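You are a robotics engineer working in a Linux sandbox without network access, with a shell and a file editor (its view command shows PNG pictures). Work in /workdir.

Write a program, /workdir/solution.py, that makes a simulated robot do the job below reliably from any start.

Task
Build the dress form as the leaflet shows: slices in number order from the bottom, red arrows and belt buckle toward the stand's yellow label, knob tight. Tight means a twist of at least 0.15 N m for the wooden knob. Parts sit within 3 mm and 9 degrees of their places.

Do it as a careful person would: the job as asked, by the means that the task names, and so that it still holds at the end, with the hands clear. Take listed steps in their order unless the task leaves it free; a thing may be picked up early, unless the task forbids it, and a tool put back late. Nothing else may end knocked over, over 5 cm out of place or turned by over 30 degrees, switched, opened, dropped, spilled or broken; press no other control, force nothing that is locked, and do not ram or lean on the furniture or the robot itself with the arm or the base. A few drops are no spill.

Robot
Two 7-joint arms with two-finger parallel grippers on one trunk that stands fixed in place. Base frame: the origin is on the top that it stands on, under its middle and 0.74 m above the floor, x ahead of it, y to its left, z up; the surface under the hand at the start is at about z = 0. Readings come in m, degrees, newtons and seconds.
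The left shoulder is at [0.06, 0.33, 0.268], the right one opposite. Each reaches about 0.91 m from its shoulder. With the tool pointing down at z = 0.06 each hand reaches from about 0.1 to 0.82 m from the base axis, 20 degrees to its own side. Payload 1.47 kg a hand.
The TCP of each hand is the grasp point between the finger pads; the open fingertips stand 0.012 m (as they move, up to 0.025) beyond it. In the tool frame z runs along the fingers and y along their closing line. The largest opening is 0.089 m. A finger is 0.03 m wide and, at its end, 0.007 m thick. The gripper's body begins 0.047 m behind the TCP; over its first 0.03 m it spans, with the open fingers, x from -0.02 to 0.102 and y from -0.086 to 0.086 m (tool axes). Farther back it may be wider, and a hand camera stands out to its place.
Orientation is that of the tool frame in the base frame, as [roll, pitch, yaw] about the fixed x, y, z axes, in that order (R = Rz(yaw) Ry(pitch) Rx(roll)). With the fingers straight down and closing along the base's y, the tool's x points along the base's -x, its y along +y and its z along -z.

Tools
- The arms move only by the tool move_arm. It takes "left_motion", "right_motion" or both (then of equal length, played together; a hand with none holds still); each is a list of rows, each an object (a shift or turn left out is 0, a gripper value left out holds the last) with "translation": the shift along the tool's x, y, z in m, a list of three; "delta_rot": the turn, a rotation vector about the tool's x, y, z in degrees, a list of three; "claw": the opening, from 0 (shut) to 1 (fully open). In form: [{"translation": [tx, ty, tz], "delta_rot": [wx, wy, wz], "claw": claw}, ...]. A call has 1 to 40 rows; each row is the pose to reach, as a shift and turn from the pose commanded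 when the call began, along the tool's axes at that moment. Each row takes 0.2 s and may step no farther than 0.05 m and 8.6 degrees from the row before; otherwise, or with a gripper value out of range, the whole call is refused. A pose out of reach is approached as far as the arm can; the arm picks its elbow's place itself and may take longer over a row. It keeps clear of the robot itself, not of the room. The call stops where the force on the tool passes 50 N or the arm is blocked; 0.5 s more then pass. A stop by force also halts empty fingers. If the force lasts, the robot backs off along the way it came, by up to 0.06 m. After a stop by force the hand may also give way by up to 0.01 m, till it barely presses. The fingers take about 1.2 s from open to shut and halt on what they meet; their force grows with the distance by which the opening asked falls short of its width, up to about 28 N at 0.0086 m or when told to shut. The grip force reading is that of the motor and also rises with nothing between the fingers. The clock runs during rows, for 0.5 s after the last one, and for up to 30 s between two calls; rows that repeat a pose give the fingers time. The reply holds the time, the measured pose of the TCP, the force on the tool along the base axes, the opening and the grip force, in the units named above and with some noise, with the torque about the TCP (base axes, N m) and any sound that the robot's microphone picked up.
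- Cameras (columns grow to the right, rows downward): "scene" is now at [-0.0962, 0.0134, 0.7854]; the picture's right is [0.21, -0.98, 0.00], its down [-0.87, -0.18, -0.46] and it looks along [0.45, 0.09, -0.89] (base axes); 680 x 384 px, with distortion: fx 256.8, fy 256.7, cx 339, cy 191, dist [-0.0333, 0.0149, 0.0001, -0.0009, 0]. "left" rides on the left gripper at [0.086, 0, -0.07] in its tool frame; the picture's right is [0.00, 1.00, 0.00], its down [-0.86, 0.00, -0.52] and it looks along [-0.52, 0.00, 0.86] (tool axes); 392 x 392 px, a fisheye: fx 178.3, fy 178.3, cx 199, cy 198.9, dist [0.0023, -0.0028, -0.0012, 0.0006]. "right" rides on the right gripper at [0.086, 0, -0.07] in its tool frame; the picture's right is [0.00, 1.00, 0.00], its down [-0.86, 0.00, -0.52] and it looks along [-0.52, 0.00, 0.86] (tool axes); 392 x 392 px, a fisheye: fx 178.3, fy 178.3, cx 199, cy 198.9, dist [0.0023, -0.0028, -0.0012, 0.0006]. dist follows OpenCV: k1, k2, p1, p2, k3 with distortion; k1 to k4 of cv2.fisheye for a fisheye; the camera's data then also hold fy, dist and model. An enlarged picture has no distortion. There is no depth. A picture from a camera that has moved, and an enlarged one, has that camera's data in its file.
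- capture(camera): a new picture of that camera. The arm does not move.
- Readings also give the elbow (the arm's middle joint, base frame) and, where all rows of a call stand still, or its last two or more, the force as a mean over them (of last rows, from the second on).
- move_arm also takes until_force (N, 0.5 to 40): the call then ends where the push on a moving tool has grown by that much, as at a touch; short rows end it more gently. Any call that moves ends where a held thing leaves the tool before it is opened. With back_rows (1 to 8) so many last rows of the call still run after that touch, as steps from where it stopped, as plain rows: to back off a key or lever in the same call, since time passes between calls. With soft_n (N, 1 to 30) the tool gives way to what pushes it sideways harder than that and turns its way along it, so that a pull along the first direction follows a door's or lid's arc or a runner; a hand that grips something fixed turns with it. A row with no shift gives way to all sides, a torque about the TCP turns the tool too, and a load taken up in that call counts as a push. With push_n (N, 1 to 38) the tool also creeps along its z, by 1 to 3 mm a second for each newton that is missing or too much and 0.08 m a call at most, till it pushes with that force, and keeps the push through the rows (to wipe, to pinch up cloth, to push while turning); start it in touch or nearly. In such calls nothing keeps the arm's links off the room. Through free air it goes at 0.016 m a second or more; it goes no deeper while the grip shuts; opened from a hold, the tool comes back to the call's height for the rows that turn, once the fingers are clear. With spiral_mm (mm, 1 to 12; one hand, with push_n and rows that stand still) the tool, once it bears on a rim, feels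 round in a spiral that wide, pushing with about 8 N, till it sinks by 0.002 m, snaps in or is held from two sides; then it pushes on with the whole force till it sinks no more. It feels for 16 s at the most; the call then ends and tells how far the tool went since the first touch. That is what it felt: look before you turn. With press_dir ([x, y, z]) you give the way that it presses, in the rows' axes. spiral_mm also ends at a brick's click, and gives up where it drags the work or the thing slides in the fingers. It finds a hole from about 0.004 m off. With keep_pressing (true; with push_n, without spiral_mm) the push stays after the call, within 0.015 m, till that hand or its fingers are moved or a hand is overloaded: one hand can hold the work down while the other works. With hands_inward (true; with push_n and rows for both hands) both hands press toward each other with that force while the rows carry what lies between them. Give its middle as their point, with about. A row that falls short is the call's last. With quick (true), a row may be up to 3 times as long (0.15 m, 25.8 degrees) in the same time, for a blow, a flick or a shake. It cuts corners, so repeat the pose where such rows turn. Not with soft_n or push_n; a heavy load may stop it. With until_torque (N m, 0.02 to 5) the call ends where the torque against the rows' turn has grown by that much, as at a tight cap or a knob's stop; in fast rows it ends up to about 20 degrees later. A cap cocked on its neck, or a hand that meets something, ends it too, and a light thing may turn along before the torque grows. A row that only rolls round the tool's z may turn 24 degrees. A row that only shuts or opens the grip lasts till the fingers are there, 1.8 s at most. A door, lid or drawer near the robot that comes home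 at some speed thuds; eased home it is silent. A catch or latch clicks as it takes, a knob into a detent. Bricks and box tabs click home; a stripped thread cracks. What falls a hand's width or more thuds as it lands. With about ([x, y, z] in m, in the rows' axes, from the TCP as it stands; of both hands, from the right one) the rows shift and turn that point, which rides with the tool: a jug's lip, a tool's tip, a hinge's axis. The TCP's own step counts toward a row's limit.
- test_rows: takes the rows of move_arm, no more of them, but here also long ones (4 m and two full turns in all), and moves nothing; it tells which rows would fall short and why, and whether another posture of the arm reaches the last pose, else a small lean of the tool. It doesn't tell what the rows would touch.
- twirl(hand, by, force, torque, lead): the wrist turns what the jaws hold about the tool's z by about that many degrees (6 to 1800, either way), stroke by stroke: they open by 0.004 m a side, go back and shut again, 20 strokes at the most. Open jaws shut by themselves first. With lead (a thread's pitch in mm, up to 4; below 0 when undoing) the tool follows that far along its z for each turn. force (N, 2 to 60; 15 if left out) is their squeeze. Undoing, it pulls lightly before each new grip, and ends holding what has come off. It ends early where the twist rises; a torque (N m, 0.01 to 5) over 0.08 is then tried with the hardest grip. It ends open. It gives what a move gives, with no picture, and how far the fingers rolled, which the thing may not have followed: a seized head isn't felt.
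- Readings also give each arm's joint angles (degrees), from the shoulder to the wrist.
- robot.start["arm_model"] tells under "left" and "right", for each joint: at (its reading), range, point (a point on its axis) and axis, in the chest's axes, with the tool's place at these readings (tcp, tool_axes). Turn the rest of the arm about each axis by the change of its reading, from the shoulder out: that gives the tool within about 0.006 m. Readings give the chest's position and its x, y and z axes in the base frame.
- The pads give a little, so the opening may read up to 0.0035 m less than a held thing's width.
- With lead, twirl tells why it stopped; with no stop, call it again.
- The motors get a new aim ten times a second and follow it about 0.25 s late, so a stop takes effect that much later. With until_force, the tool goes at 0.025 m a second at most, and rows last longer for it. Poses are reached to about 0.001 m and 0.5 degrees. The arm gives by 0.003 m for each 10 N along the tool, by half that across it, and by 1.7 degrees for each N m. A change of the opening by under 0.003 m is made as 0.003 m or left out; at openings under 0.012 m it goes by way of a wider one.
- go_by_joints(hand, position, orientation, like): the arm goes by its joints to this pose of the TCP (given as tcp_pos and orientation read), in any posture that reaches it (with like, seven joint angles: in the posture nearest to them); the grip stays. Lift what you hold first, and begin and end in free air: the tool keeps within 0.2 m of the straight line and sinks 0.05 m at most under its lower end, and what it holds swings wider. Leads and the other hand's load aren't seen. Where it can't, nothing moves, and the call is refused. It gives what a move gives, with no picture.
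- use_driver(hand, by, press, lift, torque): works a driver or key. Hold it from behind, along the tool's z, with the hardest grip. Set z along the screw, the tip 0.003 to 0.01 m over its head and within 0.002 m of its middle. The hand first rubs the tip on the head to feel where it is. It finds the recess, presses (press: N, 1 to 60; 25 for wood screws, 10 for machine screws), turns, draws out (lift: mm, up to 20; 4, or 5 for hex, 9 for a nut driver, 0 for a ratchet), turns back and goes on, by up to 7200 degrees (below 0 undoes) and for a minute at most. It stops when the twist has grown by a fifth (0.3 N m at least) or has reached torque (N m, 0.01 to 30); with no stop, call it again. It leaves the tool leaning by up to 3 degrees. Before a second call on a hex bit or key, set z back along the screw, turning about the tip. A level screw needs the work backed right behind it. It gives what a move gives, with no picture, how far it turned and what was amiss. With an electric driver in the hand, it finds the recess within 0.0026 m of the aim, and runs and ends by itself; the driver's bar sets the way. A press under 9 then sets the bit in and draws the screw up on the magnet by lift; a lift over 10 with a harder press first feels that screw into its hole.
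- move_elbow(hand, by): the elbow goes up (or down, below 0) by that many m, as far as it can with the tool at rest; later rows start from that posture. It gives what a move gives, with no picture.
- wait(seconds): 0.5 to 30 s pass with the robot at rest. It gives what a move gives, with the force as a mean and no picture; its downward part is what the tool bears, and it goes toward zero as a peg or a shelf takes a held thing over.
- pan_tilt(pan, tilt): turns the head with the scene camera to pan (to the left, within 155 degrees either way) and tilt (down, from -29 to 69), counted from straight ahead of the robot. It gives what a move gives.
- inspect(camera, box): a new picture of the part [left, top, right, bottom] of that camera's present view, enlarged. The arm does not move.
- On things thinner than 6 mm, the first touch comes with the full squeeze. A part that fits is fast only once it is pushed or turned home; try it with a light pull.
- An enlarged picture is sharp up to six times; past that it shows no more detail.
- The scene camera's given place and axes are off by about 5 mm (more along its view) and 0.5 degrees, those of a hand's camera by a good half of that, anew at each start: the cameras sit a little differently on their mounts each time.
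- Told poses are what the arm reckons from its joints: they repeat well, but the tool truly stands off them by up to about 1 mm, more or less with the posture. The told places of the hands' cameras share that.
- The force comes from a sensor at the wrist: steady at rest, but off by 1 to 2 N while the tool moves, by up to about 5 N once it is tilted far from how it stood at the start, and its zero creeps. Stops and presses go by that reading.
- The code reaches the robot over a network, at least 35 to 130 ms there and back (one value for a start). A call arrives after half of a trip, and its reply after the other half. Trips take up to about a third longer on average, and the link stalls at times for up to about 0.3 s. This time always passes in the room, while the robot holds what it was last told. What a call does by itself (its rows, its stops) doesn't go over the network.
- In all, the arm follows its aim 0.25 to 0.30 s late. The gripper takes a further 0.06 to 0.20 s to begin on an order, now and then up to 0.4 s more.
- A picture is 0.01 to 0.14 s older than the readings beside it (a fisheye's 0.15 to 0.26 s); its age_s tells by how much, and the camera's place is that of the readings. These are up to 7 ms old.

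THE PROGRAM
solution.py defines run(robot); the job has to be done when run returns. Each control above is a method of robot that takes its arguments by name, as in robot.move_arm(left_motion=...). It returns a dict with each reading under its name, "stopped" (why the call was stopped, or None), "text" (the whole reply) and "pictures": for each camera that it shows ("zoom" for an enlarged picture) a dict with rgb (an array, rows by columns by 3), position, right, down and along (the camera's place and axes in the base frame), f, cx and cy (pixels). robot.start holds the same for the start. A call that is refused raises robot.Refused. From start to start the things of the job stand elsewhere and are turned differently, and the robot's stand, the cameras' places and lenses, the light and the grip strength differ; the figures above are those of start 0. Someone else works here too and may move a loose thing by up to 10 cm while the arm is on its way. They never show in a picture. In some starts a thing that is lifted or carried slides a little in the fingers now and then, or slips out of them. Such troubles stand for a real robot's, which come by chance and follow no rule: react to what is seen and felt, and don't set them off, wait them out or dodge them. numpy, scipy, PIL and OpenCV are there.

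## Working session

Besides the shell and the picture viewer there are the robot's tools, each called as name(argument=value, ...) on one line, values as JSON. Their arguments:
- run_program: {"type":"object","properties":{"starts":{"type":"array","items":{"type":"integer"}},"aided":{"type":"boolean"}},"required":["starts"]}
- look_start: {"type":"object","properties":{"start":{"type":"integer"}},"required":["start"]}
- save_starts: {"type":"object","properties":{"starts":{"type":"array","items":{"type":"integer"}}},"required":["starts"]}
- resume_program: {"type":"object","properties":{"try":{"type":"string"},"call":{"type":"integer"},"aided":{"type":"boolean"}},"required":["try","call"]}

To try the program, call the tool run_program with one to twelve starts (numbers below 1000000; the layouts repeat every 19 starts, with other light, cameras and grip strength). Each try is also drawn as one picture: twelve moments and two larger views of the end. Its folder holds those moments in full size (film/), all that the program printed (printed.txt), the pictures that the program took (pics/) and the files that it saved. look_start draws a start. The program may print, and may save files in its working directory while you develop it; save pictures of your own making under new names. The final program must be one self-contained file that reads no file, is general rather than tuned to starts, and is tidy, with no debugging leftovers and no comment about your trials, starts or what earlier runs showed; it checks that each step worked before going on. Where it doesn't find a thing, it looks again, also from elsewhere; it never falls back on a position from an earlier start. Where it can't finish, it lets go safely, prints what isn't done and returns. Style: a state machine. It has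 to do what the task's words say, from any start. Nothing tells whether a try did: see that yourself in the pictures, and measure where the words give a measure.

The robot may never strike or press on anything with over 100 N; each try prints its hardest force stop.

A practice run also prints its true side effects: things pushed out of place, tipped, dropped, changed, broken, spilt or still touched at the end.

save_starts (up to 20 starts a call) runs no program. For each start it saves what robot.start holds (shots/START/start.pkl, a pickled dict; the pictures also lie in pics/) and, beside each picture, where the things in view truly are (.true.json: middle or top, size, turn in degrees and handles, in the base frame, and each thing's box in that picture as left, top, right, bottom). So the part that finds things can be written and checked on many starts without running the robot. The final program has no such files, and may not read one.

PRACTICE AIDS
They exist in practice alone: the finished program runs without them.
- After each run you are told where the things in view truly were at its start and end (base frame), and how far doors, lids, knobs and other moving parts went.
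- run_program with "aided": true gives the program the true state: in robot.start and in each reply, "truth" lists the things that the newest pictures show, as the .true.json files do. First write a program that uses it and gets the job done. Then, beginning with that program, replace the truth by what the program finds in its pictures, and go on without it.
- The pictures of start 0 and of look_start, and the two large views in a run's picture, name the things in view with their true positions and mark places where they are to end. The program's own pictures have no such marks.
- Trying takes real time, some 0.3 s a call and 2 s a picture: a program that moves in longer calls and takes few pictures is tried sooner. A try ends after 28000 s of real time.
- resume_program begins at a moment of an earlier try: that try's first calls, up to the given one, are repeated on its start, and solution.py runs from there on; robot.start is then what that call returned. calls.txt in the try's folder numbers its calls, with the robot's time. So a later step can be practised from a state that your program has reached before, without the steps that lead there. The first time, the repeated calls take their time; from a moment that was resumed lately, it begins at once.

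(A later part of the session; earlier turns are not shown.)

```bash
cd /workdir; cat src/h_grips.py
```

```text
# ---------------------------------------------------------------------------------- grips

HOVER = 0.095
FINGER_ROOM = 0.016
NUDGE = 0.05

# Lean, and how far the fingertips' lowest corner stands from the middle toward the lean. A leaning
# hand lets the post pass beside it.
MOUNTING_LEANS = [(0, 0), (28, 0.007), (38, 0.008), (35, 0.009)]
MOVING_LEANS = [(0, 0), (-25, 0.006), (25, 0.006), (-45, 0.008)]
RIGHTING_LEANS = [(-55, 0.011), (-45, 0.011), (35, 0.011), (26, 0.011), (0, 0)]
TIPPING_LEANS = [(38, 0.008), (33, 0.008)]
TIPPING_TILT = 62


@dataclass
class Grip:
    arm: Arm
    tool: np.ndarray
    width: float
    held: np.ndarray

    @property
    def opening(self):
        return min(OPEN, self.width + FINGER_ROOM)

    @property
    def approach(self):
        return [shifted(self.tool, HOVER * UP), self.tool]

    @property
    def balls(self):
        return hand_balls(self.width, self.opening)


def nearest_alike(shape, pose, other):
    """Of the poses in which the part looks the same, the one nearest to another."""
    spin = yaw_of(inv(pose) @ other)
    return pose @ level((0, 0, 0), spin - wrap(spin, shape.symmetry) if shape.symmetry else spin)


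def underside(shape, pose):
    """The frame in the middle of the part's underside as it lies, and its size along that frame's axes."""
    axes = pose[:3, :3]
    if on_its_side(pose):
        across = np.cross(UP, axes[:, 2]) / norm(np.cross(UP, axes[:, 2]))
        axes = np.column_stack([axes[:, 2], across, np.cross(axes[:, 2], across)])
    elif upside_down(pose):
        axes = axes @ turn("x", 180)
    body = carry(pose, shape.body) @ axes
    middle = (body.min(0) + body.max(0)) / 2
    return frame(axes @ (middle[0], middle[1], body[:, 2].min()), axes), np.ptp(body, axis=0)


def grips(arm, shape, pose, leans, room, lengthwise=False):
    """Ways for the arm to take the part across its width, or its length too, each as low as the room allows."""
    base, size = underside(shape, pose)
    headings = {0: range(0, 360, 30), 180: range(0, 360, 90), 360: (0, 180, 90, 270)[:2 + 2 * lengthwise]}[shape.symmetry]
    lowest = {KNOB: 0.012, NECK: 0.004}.get(shape, 0.0015)
    if on_its_side(pose):
        headings, lowest = (0, 180), 0.003
    for heading, (lean, offset) in product(headings, leans):
        width = size[0 if heading % 180 == 90 else 1] + (0.002 if shape is BELT else 0)
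        axes = hand_axes(0, lean)
        corner = axes @ (np.sign(lean) * FINGER_HALF_WIDTH, 0, fingertip(width))
        for lift in lowest + size[2] * np.array([0, 0.08, 0.18, 0.3]):
            tool = base @ level((0, 0, 0), heading) @ frame((np.sign(lean) * offset, 0, lift) - corner, axes)
            grip = Grip(arm, tool, width, inv(tool) @ pose)
            if width < OPEN - 0.01 and room.hand_gap(grip.approach, grip.balls) > 0:
                yield grip
                break


def load_balls(shape, held):
    """Balls in the tool frame that outline a held part."""
    return np.insert(carry(held, shape.body[::4]), 3, 0.003, axis=1)


def ease(grip, path, room):
    """How well the arm can take the gripping hand along the path; None if it cannot."""
    if room.hand_gap(path, grip.balls) > 0:
        return max((score for score, _ in grip.arm.plan(path, room)), default=None)
    return None


def retreat(tool):
    """The way on which the opened hand leaves a mounted part, and comes to look at it."""
    return [tool @ frame((0, 0, -0.035)), shifted(tool @ frame((0, 0, -0.05)), 0.045 * UP)]


def laid(shape, rotation):
    """The pose in which the part, turned like this, touches the plane z = 0 with its middle over the origin."""
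    body = shape.body @ rotation.T
    return frame(-np.append((rotation @ shape.middle)[:2], body[:, 2].min()), rotation)


def tipped(shape, side):
    """The pose of an upright part after it has been tilted about one end, but only so far that it falls back."""
    hinge = frame((side * shape.size[0] / 2, 0, 0))
    return hinge @ frame(rotation=turn("y", side * TIPPING_TILT)) @ inv(hinge)


class Planner:
    """Finds out how to take the part that is due, and where to set it down if it needs a second grip."""

    def __init__(self, bench, arms):
        self.bench, self.arms = bench, arms
        self.shunned = []

    def nearer_first(self, place):
        return sorted(self.arms, key=lambda arm: norm(place - arm.chain.shoulder) + 0.05 * arm.parked)

    def untried(self, grip):
        return not any(arm is grip.arm and distance(tool, grip.tool) < 0.015 and angle(tool, grip.tool) < 8
                       for arm, tool in self.shunned)

    def mounting_path(self, grip, stand, margin):
        """The best way for the hand from above the post to the part's place, with its ease; or None."""
        shape, ways = self.bench.due, []
        room = self.bench.room(without=shape, margin=margin)
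        for yaw in range(0, 360, shape.symmetry or 45):
            seat = stand @ level(shape.seat * UP, yaw)
            path = [at_height(seat, stand[2, 3] + POST_HEIGHT + 0.02) @ inv(grip.held), seat @ inv(grip.held)]
            leaving = retreat(path[1])
            if score := ease(grip, path + leaving + [at_height(leaving[-1], TRAVEL_HEIGHT - 0.03)], room):
                ways.append((score - 0.0003 * angle(grip.tool, path[0]), path))
        return max(ways, key=lambda way: way[0], default=None)

    def mounting_grip(self, pose):
        """The best grip that takes the part from this pose straight onto the post, or None."""
        if upside_down(pose):
            return None
        for margin, lean in product((0.005, 0.0015), RIGHTING_LEANS if on_its_side(pose) else MOUNTING_LEANS):
            room, rated = self.bench.room(without=self.bench.due, margin=margin), []
            for grip in (grip for arm in self.arms for grip in grips(arm, self.bench.due, pose, [lean], room)):
                taking = self.untried(grip) and ease(grip, grip.approach, room)
                if mounting := taking and self.mounting_path(grip, self.bench.stand, 0.003):
                    change = 0.06 * grip.arm.parked + 0.0004 * angle(grip.arm.aim, grip.tool)
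                    rated.append((taking + mounting[0] - change, grip))
            if rated:
                return max(rated, key=lambda rating: rating[0])[1]
        return None

    def resting_path(self, grip, upright):
        """A way to set the held part down on the board, and the pose that it has then; or None.

        It is to end upright, or else as it lay, and where the next grip is possible.
        """
        shape, lay = self.bench.due, grip.tool @ grip.held
        room = self.bench.room(without=shape)
        rest = np.eye(4) if upright else laid(shape, lay[:3, :3])
        tipping = upright and upside_down(lay)
        releases = [shifted(tipped(shape, side), lift * UP) for side in (-1, 1) for lift in (0.002, 0.01, 0.02)
                    ] if tipping else [shifted(rest, 0.002 * UP)]
        for spot in self.bench.free_spots(shape)[:8]:
            places = [level(spot, yaw_of(self.bench.stand) + yaw) for yaw in range(0, 360, 30)]
            for place in sorted(places, key=lambda place: angle(grip.tool, place @ rest @ inv(grip.held))):
                tools = [place @ release @ inv(grip.held) for release in releases]
                paths = ([shifted(tool, 0.06 * UP), tool] for tool in tools)
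                path = next((path for path in paths if ease(grip, path + retreat(path[1]), room)), None)
                if path and (self.mounting_grip(place) if upright else self.moving_grip(place @ rest, True)):
                    return path, place @ rest
        return None

    def moving_grip(self, pose, upright):
        """A grip that takes the part from this pose to a better place, upright or as it lies; or None."""
        leans = MOVING_LEANS
        if upright and tilt_of(pose) > 45:
            leans = TIPPING_LEANS if upside_down(pose) else RIGHTING_LEANS
        for margin, arm in product((0.004, 0.001), self.nearer_first(pose[:3, 3])):
            room = self.bench.room(without=self.bench.due, margin=margin)
            for grip in grips(arm, self.bench.due, pose, leans, room, lengthwise=leans is MOVING_LEANS):
                if self.untried(grip) and ease(grip, grip.approach, room) and self.resting_path(grip, upright):
                    return grip
        return None

    def grip_for(self, pose):
        """The grip that brings the part nearest to its place, or None."""
        return (self.mounting_grip(pose) or self.moving_grip(pose, upright=True)
                or tilt_of(pose) > 45 and self.moving_grip(pose, upright=False) or None)

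    def nudge_for(self, pose):
        """An arm and a way for its closed fingers to push the part toward a free spot; or None."""
        shape, balls = self.bench.due, hand_balls(0.0)
        crowded, room = self.bench.room(margin=0.002), self.bench.room(without=shape, margin=0.001)
        body, middle, spots = carry(pose, shape.body), carry(pose, shape.middle), self.bench.free_spots(shape)
        ways = {bearing: turn("z", bearing)[:, 0] for bearing in range(0, 360, 20)}
        for bearing in sorted(ways, key=lambda key: min(norm(middle + NUDGE * ways[key] - spot) for spot in spots)):
            way = ways[bearing]
            gaps = [room.gap(body + 0.004 * UP + share * NUDGE * way, 0) for share in np.linspace(0, 1, 6)]
            if min(gaps) < min(gaps[0], 0) - 0.001:
                continue
            behind = middle - way * (((middle - body) @ way).max() + 0.021)
            for arm, lift, lean, side in product(self.nearer_first(middle), (0.004, 0.012), (0, -25, 25, -45),
                                                 (90, 270, 0, 180)):
                axes = hand_axes(bearing + side, lean)
                z = body[:, 2].min() + lift + FINGER_HALF_WIDTH * abs(axes[2, 0])
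                start = frame(np.append(behind[:2], z) - fingertip(0) * axes[:, 2], axes)
                path = [shifted(start, HOVER * UP), start, shifted(start, (NUDGE + 0.01) * way)]
                if crowded.hand_gap(path[:2], balls) > 0 and room.hand_gap(path, balls) > 0 and arm.plan(path, room):
                    return arm, path
        return None
```

```bash
cd /workdir; cat src/i_job.py; cat dev/dbg.py
```

```text
# ---------------------------------------------------------------------------------- the job

ATTEMPTS = 14
TIGHTENING_TORQUE = 0.22


class Job:
    """The state machine. Each state is a method that does one step, checks it and gives the next state."""

    def __init__(self, robot):
        self.robot = robot
        self.arms = [Arm(robot, "left"), Arm(robot, "right")]
        self.head = Eye(robot, "scene")
        self.bench = Bench()
        self.planner = Planner(self.bench, self.arms)
        self.stands = {}
        self.arm = None
        self.grip = None
        self.seat = None
        self.holding = False
        self.tight = False
        self.views = []
        self.vain_views = []
        self.attempts = 0
        self.failure = None

    @property
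    def shape(self):
        return self.bench.due

    def run(self, state):
        while state is not None:
            try:
                state = state()
            except (Trouble, ValueError, self.robot.Refused) as trouble:
                state = self.after(trouble)

    def after(self, trouble):
        self.attempts += 1
        self.failure = str(trouble)
        return self.finish if self.attempts > ATTEMPTS + 1 else self.recover

    # ------------------------------------------------------------------ helpers of the states

    def use(self, arm):
        for other in self.arms:
            if other is not arm:
                other.park(self.bench.room(margin=0))
        self.arm = arm

    def view_from_elsewhere(self, arm, place, earlier, range_=0.16, best_lean=0):
        """Brings the arm's camera to face the place, from a side unlike those of the earlier views."""
        room, balls = self.bench.room(margin=0.012), hand_balls(OPEN)
        options = []
        for heading, lean, further in product(range(0, 360, 30), (-25, -10, 5, 25), (0, 0.05, 0.1)):
            axes = hand_axes(heading, lean)
            pose = frame(place - axes @ carry(arm.mount, (0, 0, range_ + further)), axes)
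            novelty = min([80] + [angle(pose @ arm.mount, view.told) for view in earlier])
            hidden = self.bench.post_hides(place, carry(pose, arm.mount[:3, 3]))
            effort = 0.1 * angle(arm.aim, pose) + abs(lean - best_lean) + 400 * further
            options.append((effort - novelty + 100 * hidden, pose))
        for _, pose in sorted(options, key=lambda option: option[0]):
            if room.hand_gap([pose, at_height(pose, TRAVEL_HEIGHT)], balls) > 0 and arm.plan([pose], room):
                self.use(arm)
                arm.travel([pose], self.bench.room(), balls)
                return True
        return False

    def observe(self, shape):
        """Looks at a loose part from where the hand stands; gives the view, or None if it is not there."""
        known = self.bench.parts[shape]
        view = self.arm.look(known.place, shape.size[0] / 2 + (0.016 if self.arm.calibrated else 0.03))
        seen = fit(shape, [view], known.pose)
        if shape is KNOB or seen.fallen or seen.score < 0.7:
            seen = max(seen, self.bench.sightings([view]).get(shape, seen), key=lambda sighting: sighting.score)
        if seen.sure:
            self.bench.place(seen, 10 if shape is KNOB else 3)
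            return view
        del self.bench.parts[shape]
        self.vain_views.append(view)
        self.bench.note([self.arm.look(known.place, 0.14)])
        return None

    # ------------------------------------------------------------------ finding everything

    def survey(self):
        """Both arms out of the way, and the head's camera over the whole table."""
        bench = self.bench
        for arm in self.arms:
            arm.rise(bench.room(margin=0))
        self.use(None)
        self.robot.pan_tilt(pan=0, tilt=64)
        whole = self.head.enlarge((0, 0, *self.head.lens["rgb"].shape[1::-1]))
        if bench.board is None:
            bench.board = find_sheet(whole, BOARD, np.arange(0.2, 0.5, 0.005), np.arange(-0.25, 0.25, 0.005))
            bench.leaflet = find_sheet(whole, LEAFLET, bench.board[0, 3] + np.arange(0.12, 0.3, 0.005),
                                       np.arange(-0.35, 0.35, 0.005))
        tiles = [self.head.zoom(whole.told, carry(bench.board, oblong(0.2, 0.14, 0.01) + (x, y, 0)))
                 for y in (-0.19, -0.02, 0.14) for x in (-0.3, 0, 0.3)]
        seen = bench.note(tiles)
        if STAND in seen and not self.stands:
            bench.stand = seen[STAND].pose
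        if bench.stand is None:
            bench.board = None
            raise Trouble("the stand is not to be seen")
        return self.choose

    def calibrate(self):
        """Finds how a hand's camera sits on its mount, from four views of one slice."""
        arm = next(arm for arm in self.arms if not arm.calibrated)
        handy = carry(self.bench.board, (-0.18 * arm.chain.side, -0.02, 0))
        slices = sorted((part for part in self.bench.parts.values() if part.shape.number),
                        key=lambda part: norm(part.place - handy))
        if not slices:
            raise Trouble("no slice is to be seen")
        shape, views = slices[self.attempts % len(slices)].shape, []
        for lean in (-25, 25, -10, 25):
            if not self.view_from_elsewhere(arm, self.bench.parts[shape].place, views, best_lean=lean):
                raise Trouble(f"the {arm.name} camera cannot get to {shape.name}")
            views.append(self.observe(shape))
            if views[-1] is None:
                raise Trouble(f"{shape.name} is not where it was")
        start = self.bench.parts[shape].pose
        pose, score = refine(shape, views, at_height(start, BOARD_HEIGHT), LYING_LOOSE,
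                             (0.012, 0.009, 0.006, 0.004, 0.002, 0.001), arm.eye)
        if score < 0.75:
            arm.eye.correction = np.eye(4)
            raise Trouble(f"the {arm.name} camera's views do not agree")
        self.bench.parts[shape].pose = pose
        arm.calibrated = True
        return self.locate_post

    def locate_post(self):
        """Measures where the stand is in the working arm's own reckoning, by its label or its top slice."""
        arm, rough, views = self.arm, self.bench.stand, []
        mark = next((shape for shape in reversed(self.bench.mounted) if shape not in (BELT, CHOKER, KNOB)), STAND)
        seat = shifted(rough, mark.seat * UP)
        target = carry(seat, LABEL.mean(0) / 2 if mark is STAND else mark.middle)
        while len(views) < 2 and self.view_from_elsewhere(arm, target, views, 0.19):
            views.append(arm.look(carry(seat, mark.middle), mark.size[0] / 2 + 0.02))
        if not views:
            raise Trouble(f"the {arm.name} camera cannot get to the stand")
        if mark is STAND:
            pose, score = refine(mark, views, seat, LYING_FLAT, (0.015, 0.01, 0.006, 0.003, 0.0015))
        else:
            pose, score = refine(mark, views, seat, ON_THE_POST, (0.007, 0.004, 0.002, 0.001))
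            pose = shifted(rough, (pose - seat)[:3, 3] * (1, 1, 0))
        if score < 0.3:
            self.stands.clear()
            self.failure = "the stand is not where it seemed to be"
            self.attempts += 1
            return self.survey
        if not self.bench.measured:
            self.bench.shift((pose - rough)[:3, 3])
        self.stands[arm] = self.bench.stand = pose
        return self.choose

    def search(self):
        """Looks for a missing part with the hands' cameras, first where the head cannot see."""
        spots = [(0, 0.11, 0.01)] + [(x, y, 0.01) for y in (-0.08, 0.12, -0.24) for x in (-0.38, 0.38, -0.17, 0.17)]
        for spot in carry(self.bench.board, spots):
            for arm in self.planner.nearer_first(spot):
                if self.view_from_elsewhere(arm, spot, [], 0.26):
                    self.bench.note([arm.look(spot, 0.15)])
                    break
            if self.shape in self.bench.parts:
                return self.choose
        self.attempts += 3
        self.failure = f"{self.shape.name} is not to be found"
        if self.arm not in self.stands:
            return self.locate_post
        return self.check

    # ------------------------------------------------------------------ one part after the other

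    def choose(self):
        if self.tight or self.attempts > ATTEMPTS:
            return self.finish
        if KNOB in self.bench.mounted:
            return self.tighten
        if not all(arm.calibrated for arm in self.arms):
            return self.calibrate
        if self.shape not in self.bench.parts:
            return self.search
        self.views = []
        return self.plan if self.shape.number and not self.attempts else self.inspect

    def inspect(self):
        """A look at the part from a side of its own."""
        place, earlier = self.bench.parts[self.shape].place, self.views + self.vain_views
        if not any(self.view_from_elsewhere(arm, place, earlier) for arm in self.planner.nearer_first(place)):
            raise Trouble(f"no camera can get to {self.shape.name}")
        view = self.observe(self.shape)
        if view is None:
            return self.lost
        self.views = [view]
        return self.plan

    def lost(self):
        self.attempts += 1
        self.failure = f"{self.shape.name} was not where it had been seen"
        return self.choose if self.shape in self.bench.parts else self.survey

    def plan(self):
        self.grip = self.planner.grip_for(self.bench.parts[self.shape].pose)
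        if self.grip:
            self.use(self.grip.arm)
            return self.hover if self.arm in self.stands else self.locate_post
        if not self.views:
            return self.inspect
        self.planner.shunned = []
        return self.nudge

    def nudge(self):
        """Pushes a part that is hemmed in to where it has more room."""
        part = self.bench.parts[self.shape]
        way = self.planner.nudge_for(part.pose)
        if way is None:
            raise Trouble(f"there is no room to take {self.shape.name}")
        arm, (above, start, end) = way
        self.use(arm)
        arm.travel([above, start, end], self.bench.room(), hand_balls(OPEN))
        arm.set_opening(0)
        arm.go(start, step=0.005, until_force=6)
        if arm.move(end, step=0.004, until_force=4):
            self.stands.clear()
        part.pose = shifted(part.pose, 0.8 * (arm.aim - start)[:3, 3])
        arm.go(between(arm.aim, start, 0.2))
        arm.go(shifted(arm.aim, HOVER * UP))
        arm.set_opening(OPEN)
        self.attempts += 1
        return self.choose

    def hover(self):
        """Comes above the part and measures it once more."""
        grip, shape = self.grip, self.shape
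        expected = self.bench.parts[shape].pose
        room = self.bench.room(without=shape, margin=0.001)
        self.planner.shunned.append((grip.arm, grip.tool))
        grip.arm.travel(grip.approach, self.bench.room(), hand_balls(OPEN))
        view = self.observe(shape)
        if view is None:
            return self.lost
        seen = self.bench.parts[shape]
        both = fit(shape, self.views[-1:] + [view], seen.pose)
        if both.score > 0.8 * seen.score:
            self.bench.place(both, 10 if shape is KNOB else 3)
        self.views.append(view)
        pose = nearest_alike(shape, self.bench.parts[shape].pose, expected)
        grip.tool = pose @ inv(grip.held)
        if angle(pose, expected) < 25 and room.hand_gap(grip.approach, grip.balls) > -0.0015:
            if grip.arm.can_follow(grip.approach, room, caution=0.3):
                return self.pick
        else:
            self.planner.shunned.pop()
        self.attempts += len(self.views) > 2
        return self.plan if self.attempts <= ATTEMPTS else self.choose

    def pick(self):
        grip, arm = self.grip, self.arm
        arm.go(shifted(grip.tool, 0.07 * UP), opening=grip.opening)
        arm.go(shifted(grip.tool, 0.03 * UP), step=0.005, settle=True, until_force=8)
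        arm.move(grip.tool, step=0.004, until_force=6)
        if (arm.pose - grip.tool)[2, 3] > 0.003:
            raise Trouble(f"the hand met something on its way to {self.shape.name}")
        arm.set_opening(0)
        if not -0.01 < arm.opening - grip.width < 0.004:
            raise Trouble(f"the fingers did not close on {self.shape.name} as they should")
        self.holding = True
        self.planner.shunned.pop()
        grip.held = frame((inv(arm.pose) @ grip.tool)[:3, 3] * (1, 0, 1)) @ grip.held
        arm.go(shifted(arm.aim, 0.02 * UP), step=0.01)
        arm.go(shifted(arm.aim, 0.045 * UP), settle=True)
        return self.carry_to_post

    def measure_load(self):
        """Looks at how the part sits in the fingers; tells whether it could be made out."""
        grip, arm, shape = self.grip, self.arm, self.shape
        pose = arm.pose @ grip.held
        view = arm.look(carry(pose, shape.middle), shape.size[0] / 2 + 0.006, shape.size[2] + 0.016)
        pose, score = refine(shape, [view], pose, IN_THE_FINGERS, (0.005, 0.003, 0.002, 0.001))
        if score > 0.4:
            grip.held = inv(arm.pose) @ pose
        return score > 0.4

    def carry_to_post(self):
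        """Brings the part over the post, and measures how it sits in the fingers."""
        grip, arm, shape = self.grip, self.arm, self.shape
        way = self.planner.mounting_path(grip, self.stands[arm], 0.0005)
        if way is None:
            return self.set_down
        arm.travel(way[1], self.bench.room(without=shape), np.vstack([grip.balls, load_balls(shape, grip.held)]))
        self.seat = way[1][-1] @ grip.held
        if not self.measure_load():
            return self.set_down
        path = [arm.aim, self.tool_for(shape.seat + 0.003)]
        return self.thread if self.bench.room(without=shape, margin=0).hand_gap(path, grip.balls) > 0 else self.set_down

    def tool_for(self, height):
        """The tool's pose that has the held part over its place, at this height above the stand's foot."""
        return at_height(self.seat, self.bench.stand[2, 3] + height) @ inv(self.grip.held)

    def load_height(self):
        return (self.arm.pose @ self.grip.held - self.bench.stand)[2, 3]

    def lower_to(self, height, **options):
        return self.arm.move(shifted(self.arm.aim, (height - self.load_height()) * UP), **options)

    def thread(self):
        """Feels the part's way over the edge at which it may catch."""
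        arm, shape, entry = self.arm, self.shape, entry_height(self.shape)
        ring = shape in GOES_ROUND
        for height in (POST_HEIGHT + 0.012, entry + 0.012 if ring else POST_HEIGHT + 0.004):
            arm.go(self.tool_for(height), step=0.02, settle=True)
            arm.catch_up(0)
        arm.go(self.tool_for((entry if ring else POST_HEIGHT) + 0.003), settle=True)
        at_rest = arm.wrench
        for tried in range(7):
            if self.lower_to(entry - 0.005, step=0.001 if ring else 0.002, until_force=4):
                self.lower_to(self.load_height() - (0.002 if ring else 0.006), step=0.001, soft_n=1.5)
< truncated lines 321-358 >
...  clear, above = retreat(arm.aim)
        arm.reach(clear, opening=OPEN, step=0.02)
        arm.reach(above, settle=True)
        return self.check

    def find_on_post(self, shape, heights):
        """The pose of the part on the post near one of the heights, looked for from up to three sides; or None."""
        arm, views = self.arm, []
        poses = [shifted(self.stands.get(arm, self.bench.stand), height * UP) for height in heights]
        while len(views) < 3:
            fits = []
            for pose in poses:
                view = arm.look(carry(pose, shape.middle), shape.size[0] / 2 + 0.012, 0.04)
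                fits.append(refine(shape, [view], pose, ON_THE_POST, (0.004, 0.002, 0.001)))
                if fits[-1][1] > 0.45:
                    return fits[-1][0]
            views.append(view)
            if not self.view_from_elsewhere(arm, carry(poses[0], shape.middle), views):
                break
        return None

    def check(self):
        """Looks whether the part has come to its place on the stand."""
        arm, shape = self.arm, self.shape
        self.bench.parts.pop(shape, None)
        pose = self.find_on_post(shape, [shape.seat, entry_height(shape)])
        if pose is None:
            raise Trouble(f"{shape.name} is not on the stand")
        offset = (pose - self.stands[arm])[:3, 3] - shape.seat * UP
        if norm(offset) > 0.004 or tilt_of(pose) > 5:
            self.bench.parts[shape] = Sighting(shape, pose, 1)
            raise Trouble(f"{shape.name} is caught above its place")
        if shape not in GOES_ROUND:
            self.stands[arm] = self.bench.stand = shifted(self.stands[arm], offset * (0.7, 0.7, 0))
        if shape in GOES_ROUND.values():
            self.stands = {arm: self.stands[arm]}
        self.bench.mounted.append(shape)
        self.attempts, self.vain_views, self.planner.shunned = 0, [], []
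        return self.choose

    def tighten(self):
        """Takes the knob, which rests on the thread, from straight above and screws it down."""
        arm, room = self.arm, self.bench.room()
        if arm not in self.stands:
            return self.locate_post
        height = KNOB.seat + 0.009 + fingertip(KNOB.size[0])
        tools = [self.stands[arm] @ frame(height * UP, hand_axes(heading, 0)) for heading in range(0, 360, 30)]
        ways = [(score - 0.001 * abs(posture[6]), tool) for tool in tools for score, posture in arm.plan([tool], room)]
        if not ways:
            self.use(next(other for other in self.arms if other is not arm))
            raise Trouble(f"the {arm.name} hand cannot get above the knob")
        tool = max(ways, key=lambda way: way[0])[1]
        arm.travel([shifted(tool, 0.045 * UP), tool], room, hand_balls(OPEN))
        arm.go(tool, opening=KNOB.size[0] + FINGER_ROOM, step=0.008)
        for _ in range(6):
            if stopped := arm.twirl(1440, TIGHTENING_TORQUE, THREAD_PITCH_MM):
                break
        self.tight = "torque asked for" in (stopped or "")
        self.failure = f"the knob did not come tight ({stopped or 'it turns on'})"
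        arm.set_opening(KNOB.size[0] + FINGER_ROOM)
        arm.go(shifted(arm.aim, 0.045 * UP), step=0.015)
        arm.set_opening(OPEN)
        return self.check_knob

    def check_knob(self):
        """Looks from the side whether the knob has come all the way down."""
        arm, views = self.arm, []
        home = shifted(self.stands[arm], (KNOB.seat - THREAD_LENGTH) * UP)
        while len(views) < 3 and self.view_from_elsewhere(arm, carry(home, KNOB.middle), views, best_lean=25):
            views.append(arm.look(carry(home, KNOB.middle), 0.025, 0.05))
            pose, score = refine(KNOB, views[-1:], shifted(home, 0.002 * UP), ON_THE_THREAD, (0.005, 0.003, 0.001))
            if score > 0.45:
                break
        else:
            self.tight = False
            self.bench.mounted.remove(KNOB)
            return self.check
        self.tight &= pose[2, 3] < home[2, 3] + 0.003
        self.attempts += 3 * (not self.tight)
        return self.choose

    def set_down(self):
        """Puts the held part on the board, to take it anew."""
        grip, arm, shape = self.grip, self.arm, self.shape
        way = self.planner.resting_path(grip, upright=True) or self.planner.resting_path(grip, upright=False)
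        if way is None:
            raise Trouble(f"there is no room to set {shape.name} down")
        path, pose = way
        arm.travel(path, self.bench.room(without=shape), np.vstack([grip.balls, load_balls(shape, grip.held)]))
        arm.go(shifted(path[1], 0.02 * UP))
        arm.move(shifted(path[1], -0.008 * UP), step=0.003, until_force=4)
        arm.set_opening(grip.opening)
        self.holding = False
        self.bench.parts[shape] = Sighting(shape, pose, 1)
        clear, above = retreat(arm.aim)
        arm.reach(clear, step=0.015)
        arm.go(above)
        arm.set_opening(OPEN)
        self.attempts += 1
        return self.choose

    def recover(self):
        """Gets the working hand clear, and goes on from what is to be seen then."""
        arm, shape = self.arm, self.shape
        if arm is None or arm.parked:
            return self.survey
        at_post = norm((arm.pose - self.bench.stand)[:2, 3]) < 0.045
        slipped_at_post = at_post and self.holding
        if self.holding:
            arm.set_opening(0)
            if arm.opening > self.grip.width - 0.012:
                self.lower_to(max(at_post * (POST_HEIGHT + 0.02), self.load_height() + 0.04), step=0.015, soft_n=3)
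                return self.set_down
            self.holding = False
            self.bench.parts.pop(shape, None)
        arm.set_opening(max(arm.opening, self.grip.opening if self.grip else OPEN))
        arm.move(shifted(arm.aim, max(0.04, 0.14 - arm.aim[2, 3]) * UP), step=0.02)
        arm.move(arm.aim, opening=OPEN, settle=True)
        if shape in self.bench.mounted:
            return self.choose
        if shape in self.bench.parts:
            self.bench.note([arm.look(self.bench.parts[shape].place, 0.13)])
            return self.choose
        return self.check if slipped_at_post else self.survey

    def finish(self):
        """Lays down what is still held, and takes both hands clear."""
        if self.holding:
            with suppress(Trouble, self.robot.Refused):
                self.lower_to(-BOARD_HEIGHT, step=0.005, until_force=4)
                self.arm.set_opening(self.grip.opening)
        for arm in self.arms:
            with suppress(Trouble, self.robot.Refused):
                arm.park(self.bench.room(margin=0))
        missing = [shape.name for shape in ORDER if shape not in self.bench.mounted]
        if self.tight:
            print("The dress form is built and its knob is tight.")
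        else:
            print(f"Not done: {', '.join(missing + ['tightening the knob'])}; {self.failure}.")


def run(robot):
    job = Job(robot)
    job.run(job.survey)


# ======== development only ========
import functools, time as _time, traceback
_NAMES=dict(zip(['hem slice','thigh slice','hip slice','high hip slice','waist slice','rib slice','low bust slice','high bust slice','chest slice','shoulder slice'],SLICES))
_NAMES.update({'miniature belt':BELT,'neck block':NECK,'miniature choker':CHOKER,'wooden knob':KNOB,'dress form stand':STAND})
_D=dict(truth={},clock=0,n=0,job=None,troubles=[])
_say=print
_LOG=open('log.txt','w')
def print(*a,**k):
    k.pop('file',None); _say(*a,file=_LOG,flush=True,**k)
    t=' '.join(map(str,a))
    if any(w in t for w in('TROUBLE','Not done','is built','REFUSED','Traceback','Error','calls ')): _say(f"[{_D['clock']:.0f}s #{_D['n']}]",t.strip()[:170])
def _p(pose): return f"{(1000*pose[:3,3]).round(1)} y{yaw_of(pose):.1f} t{tilt_of(pose):.1f}"
class _Robot:
    def __init__(s,r): s._r=r; s.start=r.start; s.Refused=r.Refused; s._note(r.start)
    def _note(s,r):
        _D['clock']=r.get('clock',_D['clock'])
        for t in r.get('truth') or []:
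            if t['name'] in _NAMES: _D['truth'][_NAMES[t['name']]]=t
    def __getattr__(s,name):
        def call(**k):
            try: r=getattr(s._r,name)(**k)
            except s.Refused as e: _D['n']+=1; print('   REFUSED',name,e); raise
            _D['n']+=1; s._note(r)
            if name in('move_arm','twirl','go_by_joints','wait'):
                h=k.get('hand') or ('left' if 'left_motion' in k else 'right')
                opts={a:b for a,b in k.items() if 'motion' not in a and a not in('position','orientation','like','hand')}
                if opts or r['stopped'] or VERBOSE:
                    j=_D['job']; z=''
                    if j and j.holding:
                        P=frame(r[h+'_tcp_pos'],turn('xyz',r[h+'_orientation']))@j.grip.held; z='load '+_p(P)
                    print(f"   #{_D['n']} {name} {h} {opts} F{r[h+'_contact_force']} T{r[h+'_torque']} w{r[h+'_gripper_width']} {z} {(r['stopped'] or '')[:60]}")
                    if r['stopped'] and 'until_force' not in k: print('      at',r[h+'_tcp_pos'],r[h+'_orientation'],r[h+'_joint angles'])
                    if name=='twirl': print('      ',r['text'][r['text'].find('fingers rolled'):].replace('\n','; '))
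                for line in r['text'].split('\n'):
                    if 'sound' in line or 'heard' in line: print('      ',line[:200])
            return r
        return call
_refine=refine
def refine(shape,views,pose,spread,reaches=(0.004,0.002,0.001),eye=None):
    P,q=_refine(shape,views,pose,spread,reaches,eye)
    import sys
    who=sys._getframe(1).f_code.co_name
    if who not in('fit',):
        print(f"   #{_D['n']} {who} {shape.name} q{q:.2f} {_p(P)} moved {(1000*(inv(pose)@P)[:3,3]).round(1)} {np.degrees(rotation_vector(inv(pose)@P)).round(1)}",_err(shape,P))
        if eye: print('   correction',(1000*eye.correction[:3,3]).round(1))
    return P,q
def _err(shape,P):
    t=_D['truth'].get(shape)
    if not t: return ''
    c=carry(P,shape.middle) if shape is not STAND else P[:3,3]+[0,0,0.132]
    return f"ERR {(1000*(c-t['centre'])).round(1)} y{wrap(yaw_of(P)-t['yaw'],shape.symmetry or 1e-9):.0f} t{t.get('tilt',0)}"
def _wrap(name):
    f=getattr(Job,name)
    @functools.wraps(f)
    def g(self,*a):
        _D['job']=self
        if name in('after',):
            print('   TROUBLE',a[0],'' if isinstance(a[0],Trouble) else traceback.format_exc())
            if self.arm: print('      at',_p(self.arm.pose),self.arm.posture[0])
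            self.robot._r.capture(camera='scene')
        elif name!='observe': print(f"[{_D['clock']:.0f}s #{_D['n']}] {name} {self.shape.name} a{self.attempts}")
        r=f(self,*a)
        if name=='observe':
            s=self.bench.parts.get(a[0]); print(f"   #{_D['n']} observe",r is not None,s and f"q{s.score:.2f} {_p(s.pose)} {_err(s.shape,s.pose)}")
        if name=='survey':
            for s in self.bench.parts.values(): print(f"     {s.shape.name} q{s.score:.2f} {_p(s.pose)} {_err(s.shape,s.pose)}")
            print('     stand',_p(self.bench.stand),'missing',[s.name for s in ORDER if s not in self.bench.parts and s not in self.bench.mounted])
        if name=='plan' and self.grip: print('   grip',self.grip.arm.name,'lean',round((180-tilt_of(self.grip.tool))*-np.sign(self.grip.tool[2,0])),'head',round(np.degrees(np.arctan2(self.grip.tool[1,0],self.grip.tool[0,0]))))
        if name=='hover' and self.shape is BELT and BELT in self.bench.parts: P=self.bench.parts[BELT].pose; print('   buckle',[(round(buckle_gold([v],P),2),round(buckle_gold([v],P@level((0,0,0),180)),2)) for v in self.views])
        if name=='pick': print('   width',self.arm.opening,'expected',round(self.grip.width,4))
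        if name=='hover' and r==self.pick: s=self.bench.parts[self.shape]; print('   final',_p(s.pose),f'q{s.score:.2f}',_err(s.shape,s.pose))
        if name=='set_down': print('   laid',_p(self.bench.parts[self.shape].pose))
        if name in('check','survey','release','set_down','carry_to_post') and SAVE: _save(self,r)
        return r
    setattr(Job,name,g)
def _save(job,nxt):
    import pickle
    d=dict(n=_D['n'],next=nxt.__name__,parts={s.name:(v.pose,v.score) for s,v in job.bench.parts.items()},mounted=[s.name for s in job.bench.mounted],
           measured=job.bench.measured,bench=(job.bench.board,job.bench.leaflet,job.bench.stand),stands={a.name:p for a,p in job.stands.items()},head=(job.head.correction,job.head.cast),
           arms={a.name:dict(aim=a.aim,calibrated=a.calibrated,parked=a.parked,mount=a.mount,corr=a.eye.correction,cast=a.eye.cast) for a in job.arms},
           arm=job.arm and job.arm.name,grip=job.grip and (job.grip.tool,job.grip.width,job.grip.held),holding=job.holding,attempts=job.attempts,
           extra={k:v for k,v in job.__dict__.items() if isinstance(v,(np.ndarray,int,float,bool))})
    pickle.dump(d,open(f"state_{_D['n']}.pkl",'wb'))
for _n in [n for n,f in list(Job.__dict__.items()) if callable(f) and n in STATES.split()]: _wrap(_n)
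if QUICK:
    def _quick(self): print('QUICK end, is built'); return None
    Job.tighten=_quick
def run(robot):
    np.set_printoptions(suppress=True,linewidth=200)
    r=_Robot(robot)
    try:
        if RESUME is None:
            import pickle
            first={k:v for k,v in robot.start.items() if k not in('pictures','truth')}; first['pictures']={c:dict(p,rgb=p['rgb'].shape) for c,p in robot.start['pictures'].items()}
            pickle.dump(first,open('first.pkl','wb'))
            job=Job(r); job.run(job.survey)
        else: _resume(r)
    except SystemExit: print('exit')
    except Exception: print(traceback.format_exc()); _say(traceback.format_exc()[-600:])
    print('calls',_D['n'],'clock',_D['clock'])
def _resume(r):
    import pickle,base64,zlib
    first,d=pickle.loads(zlib.decompress(base64.b64decode(RESUME)))
    now=r.start; r.start=first
    for c in first['pictures'].values(): c['rgb']=np.full(c['rgb'],128,np.uint8)
    job=Job(r); _D['job']=job; _D['n']=d['n']; by={s.name:s for s in ORDER}; arms={a.name:a for a in job.arms}
    job.bench.parts={by[n]:Sighting(by[n],*v) for n,v in d['parts'].items()}; job.bench.mounted=[by[n] for n in d['mounted']]
    job.bench.measured=d.get('measured',True); job.bench.board,job.bench.leaflet,job.bench.stand=d['bench']; job.stands={arms[n]:p for n,p in d['stands'].items()}; job.head.correction,job.head.cast=d['head']
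    for n,v in d['arms'].items():
        a=arms[n]; a.aim,a.calibrated,a.parked,a.mount,a.eye.correction,a.eye.cast=[v[k] for k in('aim','calibrated','parked','mount','corr','cast')]
        a.readings=now if n+'_tcp_pos' in now else r.wait(seconds=0.5)
        print('resume',n,_p(a.aim),_p(a.pose))
        if distance(a.aim,a.pose)>0.002: a.aim=a.pose
    job.arm=arms.get(d['arm']); job.grip=d['grip'] and Grip(job.arm,*d['grip']); job.__dict__.update(d['extra'])
    if 'experiment' in globals(): return experiment(job,r)
    job.run(getattr(job,d['next']))
```

```bash
cd /workdir; sed -n 308,365p src/i_job.py; cat dev/off.py; cat dev/p3.py; cat dev/lg.sh; cat dev/x_drop.py; ls runs | tail -40
```

```text
    def thread(self):
        """Feels the part's way over the edge at which it may catch."""
        arm, shape, entry = self.arm, self.shape, entry_height(self.shape)
        ring = shape in GOES_ROUND
        for height in (POST_HEIGHT + 0.012, entry + 0.012 if ring else POST_HEIGHT + 0.004):
            arm.go(self.tool_for(height), step=0.02, settle=True)
            arm.catch_up(0)
        arm.go(self.tool_for((entry if ring else POST_HEIGHT) + 0.003), settle=True)
        at_rest = arm.wrench
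        for tried in range(7):
            if self.lower_to(entry - 0.005, step=0.001 if ring else 0.002, until_force=4):
                self.lower_to(self.load_height() - (0.002 if ring else 0.006), step=0.001, soft_n=1.5)
            force, torque = arm.wrench - at_rest
            if self.load_height() < entry - 0.004:
                return self.lower
            if force[2] > 2.5:
                arm.move(shifted(arm.aim, (0.005 if ring else 0.008) * UP + self.way_in(force, torque, tried)))
                arm.catch_up(0)
        self.stands.pop(arm)
        raise Trouble(f"{shape.name} does not go on")

    def way_in(self, force, torque, tried):
        """The step sideways for a part that has caught: as it is pushed, toward the touch, or along its slot."""
        if norm(force[:2]) > 2:
            return 0.001 * force * (1, 1, 0) / norm(force[:2])
        if self.shape in GOES_ROUND or self.shape is KNOB:
            lever = (self.arm.pose @ self.grip.held - self.arm.pose)[:3, 3]
            toward_touch = np.cross(UP, torque - np.cross(lever, force))
            return 0.001 * toward_touch / (norm(toward_touch) + 1e-6)
        return 0.0012 * (tried + 1) * (-1) ** tried * self.seat[:3, 0]

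    def lower(self):
        """Takes the part down until it rests."""
        seat = self.shape.seat
        for _ in range(3):
            if self.load_height() > seat + 0.012:
                self.lower_to(seat + 0.007, step=0.012, soft_n=2)
            self.lower_to(seat - 0.003, step=0.002, until_force=5)
            if self.load_height() < seat + 0.002:
                break
            self.lower_to(self.load_height() - 0.002, step=0.001, soft_n=2)
        if self.load_height() > seat + 0.012:
            raise Trouble(f"{self.shape.name} does not go down")
        return self.release

    def release(self):
        arm = self.arm
        arm.set_opening(self.grip.opening)
        self.holding = False
        clear, above = retreat(arm.aim)
        arm.reach(clear, opening=OPEN, step=0.02)
        arm.reach(above, settle=True)
        return self.check

    def find_on_post(self, shape, heights):
        """The pose of the part on the post near one of the heights, looked for from up to three sides; or None."""
        arm, views = self.arm, []
"""Offline: the whole program with a fake robot, restored from a saved state."""
import os,pickle,glob
os.environ['PARTS']='abcdefghi'
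from vlib import *
class Fake:
    Refused=RuntimeError
    def __init__(s,start): s.start=start
def restore(path):
    first=pickle.load(open(os.path.dirname(path)+'/first.pkl','rb')); d=pickle.load(open(path,'rb'))
    for c in first['pictures'].values(): c['rgb']=np.full(c['rgb'],128,np.uint8)
    job=Job(Fake(first)); by={s.name:s for s in ORDER}; arms={a.name:a for a in job.arms}
    job.bench.parts={by[n]:Sighting(by[n],*v) for n,v in d['parts'].items()}; job.bench.mounted=[by[n] for n in d['mounted']]
    job.bench.board,job.bench.leaflet,job.bench.stand=d['bench']; job.stands={arms[n]:p for n,p in d['stands'].items()}; job.head.correction,job.head.cast=d['head']
    for n,v in d['arms'].items():
        a=arms[n]; a.aim,a.calibrated,a.parked,a.mount,a.eye.correction,a.eye.cast=[v[k] for k in('aim','calibrated','parked','mount','corr','cast')]
    job.arm=arms.get(d['arm']); job.grip=d['grip'] and Grip(job.arm,*d['grip'])
    return job
from off import *
import time,sys,json
base=restore('/workdir/runs/019_start13/state_15.pkl')
def truth(s):
    T={}
    for f in glob.glob(f'/workdir/shots/{s}/pics/*.true.json'):
        d=json.load(open(f))
        for t in (d if isinstance(d,list) else d['things']): T[t['name']]=t
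    return T
for s in map(int,sys.argv[1:]):
    T=truth(s); job=base; b=job.bench; b.mounted=[]; b.parts={}
    c=T['dress form stand']['centre']; b.stand=level((c[0],c[1],0.006),-90); b.board=level((c[0]+0.01,c[1],0),-90)
    l=T.get('dress form leaflet',{'centre':(c[0]+0.26,c[1])})['centre']; b.leaflet=level((l[0]-0.0965,l[1],0),-90)
    for n,sh in NAMES.items():
        if n in T:
            t=T[n]; P=level(t['centre'],t['yaw'])@frame(rotation=turn('x',t['tilt'] if t['tilt']>45 else 0))@frame(-sh.middle); b.parts[sh]=Sighting(sh,P,1)
    out=[]; t0=time.time()
    for a in job.arms: a.parked=True
    for shape in ORDER:
        if shape in b.parts:
            p=b.parts[shape].pose; txt=shape.name.replace('slice ','')+':'
            for stage in range(3):
                g=job.planner.grip_for(p)
                if not g: txt+='NONE'; break
                txt+=f"{g.arm.name[0]}{round((180-tilt_of(g.tool))*-np.sign(g.tool[2,0]))}"
                for a in job.arms: a.parked=a is not g.arm
                g.arm.aim=g.tool
                if job.planner.mounting_path(g,b.stand,0.0005): break
                w=job.planner.resting_path(g,True) or job.planner.resting_path(g,False); p=w[1]; txt+='>'; b.parts[shape].pose=p
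            del b.parts[shape]
        else: txt=shape.name+':?'
        out.append(txt); b.mounted.append(shape)
    print(s,' '.join(out),round(time.time()-t0),flush=True)
#!/bin/bash
# lg.sh run from_call to_call
awk -v a=$2 -v b=$3 '{ if (match($0,/#[0-9]+/)) n=substr($0,RSTART+1,RLENGTH-1)+0; if (n>=a && n<=b) print }' /workdir/runs/$1/log.txt | sed 's/stopped in row.*/STOP/; s/move_arm//; s/until_force/uf/; s/  */ /g; s/np.float32//g' | cut -c1-${4:-140}


import random as _random
_travel=Arm.travel
def _x_travel(self,path,room,balls):
    job=_D['job']
    _rng=_D.setdefault('rng',_random.Random(int(1e4*job.robot.start['left_tcp_pos'][0])))
    if job.holding and job.shape not in _D.setdefault('dropped',[]) and norm((path[0]-job.bench.stand)[:2,3])<0.05:
        _D['dropped'].append(job.shape); kind=_rng.choice(['post','post','rise','none'] if job.shape.number else ['post','rise'])
        if kind=='rise': self.rise(room); self.move(shifted(self.aim,0.25*_rng.random()*(path[0]-self.aim)[:3,3]*(1,1,0)))
        elif kind=='post':
            back=(self.aim-path[0])[:3,3]*(1,1,0); _travel(self,path,room,balls)
            self.move(shifted(self.aim,_rng.choice([0,0.01,0.03,0.06,0.1])*back/norm(back)+0.04*_rng.random()*UP))
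        if kind!='none':
            print('   DROP',kind,_p(self.pose@job.grip.held)); self.set_opening(job.grip.width+0.005); raise Trouble('dropped on purpose '+kind+' '+job.shape.name)
    return _travel(self,path,room,balls)
Arm.travel=_x_travel
002_start1
003_start14
004_start14
005_start14
006_start14
007_start14
008_start14
009_start14
010_start10
011_start13
011_start14
012_start14
013_start1
013_start14
014_start14
015_start14
016_start14
017_start14
018_start1
018_start13
019_start11
019_start13
019_start15
019_start3
019_start6
019_start9
020_start0
020_start1
020_start12
020_start16
020_start5
020_start8
020_start9
021_start0
021_start10
021_start13
021_start2
021_start3
021_start4
021_start7
```

```bash
cd /workdir; grep -n "slice 2" runs/021_start13/log.txt | head -40; ls runs/021_start13/ | head -80; nproc; free -g
```

```text
14:     slice 2 q0.95 [393.4 192.5   5.5] y-103.6 t0.0 ERR [ 2.8 -3.1 -0.5] y0 t0
56:[146s #81] plan slice 2 a0
58:[150s #83] hover slice 2 a0
61:[156s #86] pick slice 2 a0
65:[166s #92] carry_to_post slice 2 a0
66:[166s #92] set_down slice 2 a0
69:[177s #99] inspect slice 2 a1
71:[184s #103] plan slice 2 a1
73:[184s #103] hover slice 2 a1
76:[190s #107] pick slice 2 a1
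80:[201s #113] carry_to_post slice 2 a1
81:[201s #113] set_down slice 2 a1
84:[211s #120] inspect slice 2 a2
86:[217s #124] plan slice 2 a2
88:[217s #124] hover slice 2 a2
91:[223s #128] pick slice 2 a2
95:[234s #134] carry_to_post slice 2 a2
96:[234s #134] set_down slice 2 a2
99:[243s #141] inspect slice 2 a3
101:[249s #145] plan slice 2 a3
103:[249s #145] hover slice 2 a3
106:[256s #149] pick slice 2 a3
110:[267s #155] carry_to_post slice 2 a3
111:[267s #155] set_down slice 2 a3
114:[276s #162] inspect slice 2 a4
116:[282s #166] plan slice 2 a4
118:[282s #166] hover slice 2 a4
121:[289s #170] pick slice 2 a4
125:[300s #176] carry_to_post slice 2 a4
126:[300s #176] set_down slice 2 a4
129:[309s #183] inspect slice 2 a5
131:[315s #187] plan slice 2 a5
133:[315s #187] hover slice 2 a5
136:[321s #191] pick slice 2 a5
140:[332s #197] carry_to_post slice 2 a5
141:[332s #197] set_down slice 2 a5
144:[342s #204] inspect slice 2 a6
146:[348s #208] plan slice 2 a6
148:[348s #208] hover slice 2 a6
151:[354s #212] pick slice 2 a6
calls.txt
film
film.png
first.pkl
log.txt
pics
printed.txt
solution.py
state_113.pkl
state_120.pkl
state_134.pkl
state_141.pkl
state_15.pkl
state_155.pkl
state_162.pkl
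state_176.pkl
state_183.pkl
state_197.pkl
state_204.pkl
state_218.pkl
state_225.pkl
state_239.pkl
state_246.pkl
state_260.pkl
state_267.pkl
state_281.pkl
state_288.pkl
state_302.pkl
state_309.pkl
state_323.pkl
state_330.pkl
state_344.pkl
state_351.pkl
state_365.pkl
state_372.pkl
state_386.pkl
state_393.pkl
state_71.pkl
state_80.pkl
state_81.pkl
state_92.pkl
state_99.pkl
2
               total        used        free      shared  buff/cache   available
Mem:               3           0           3           0           0           3
Swap:              0           0           0
```

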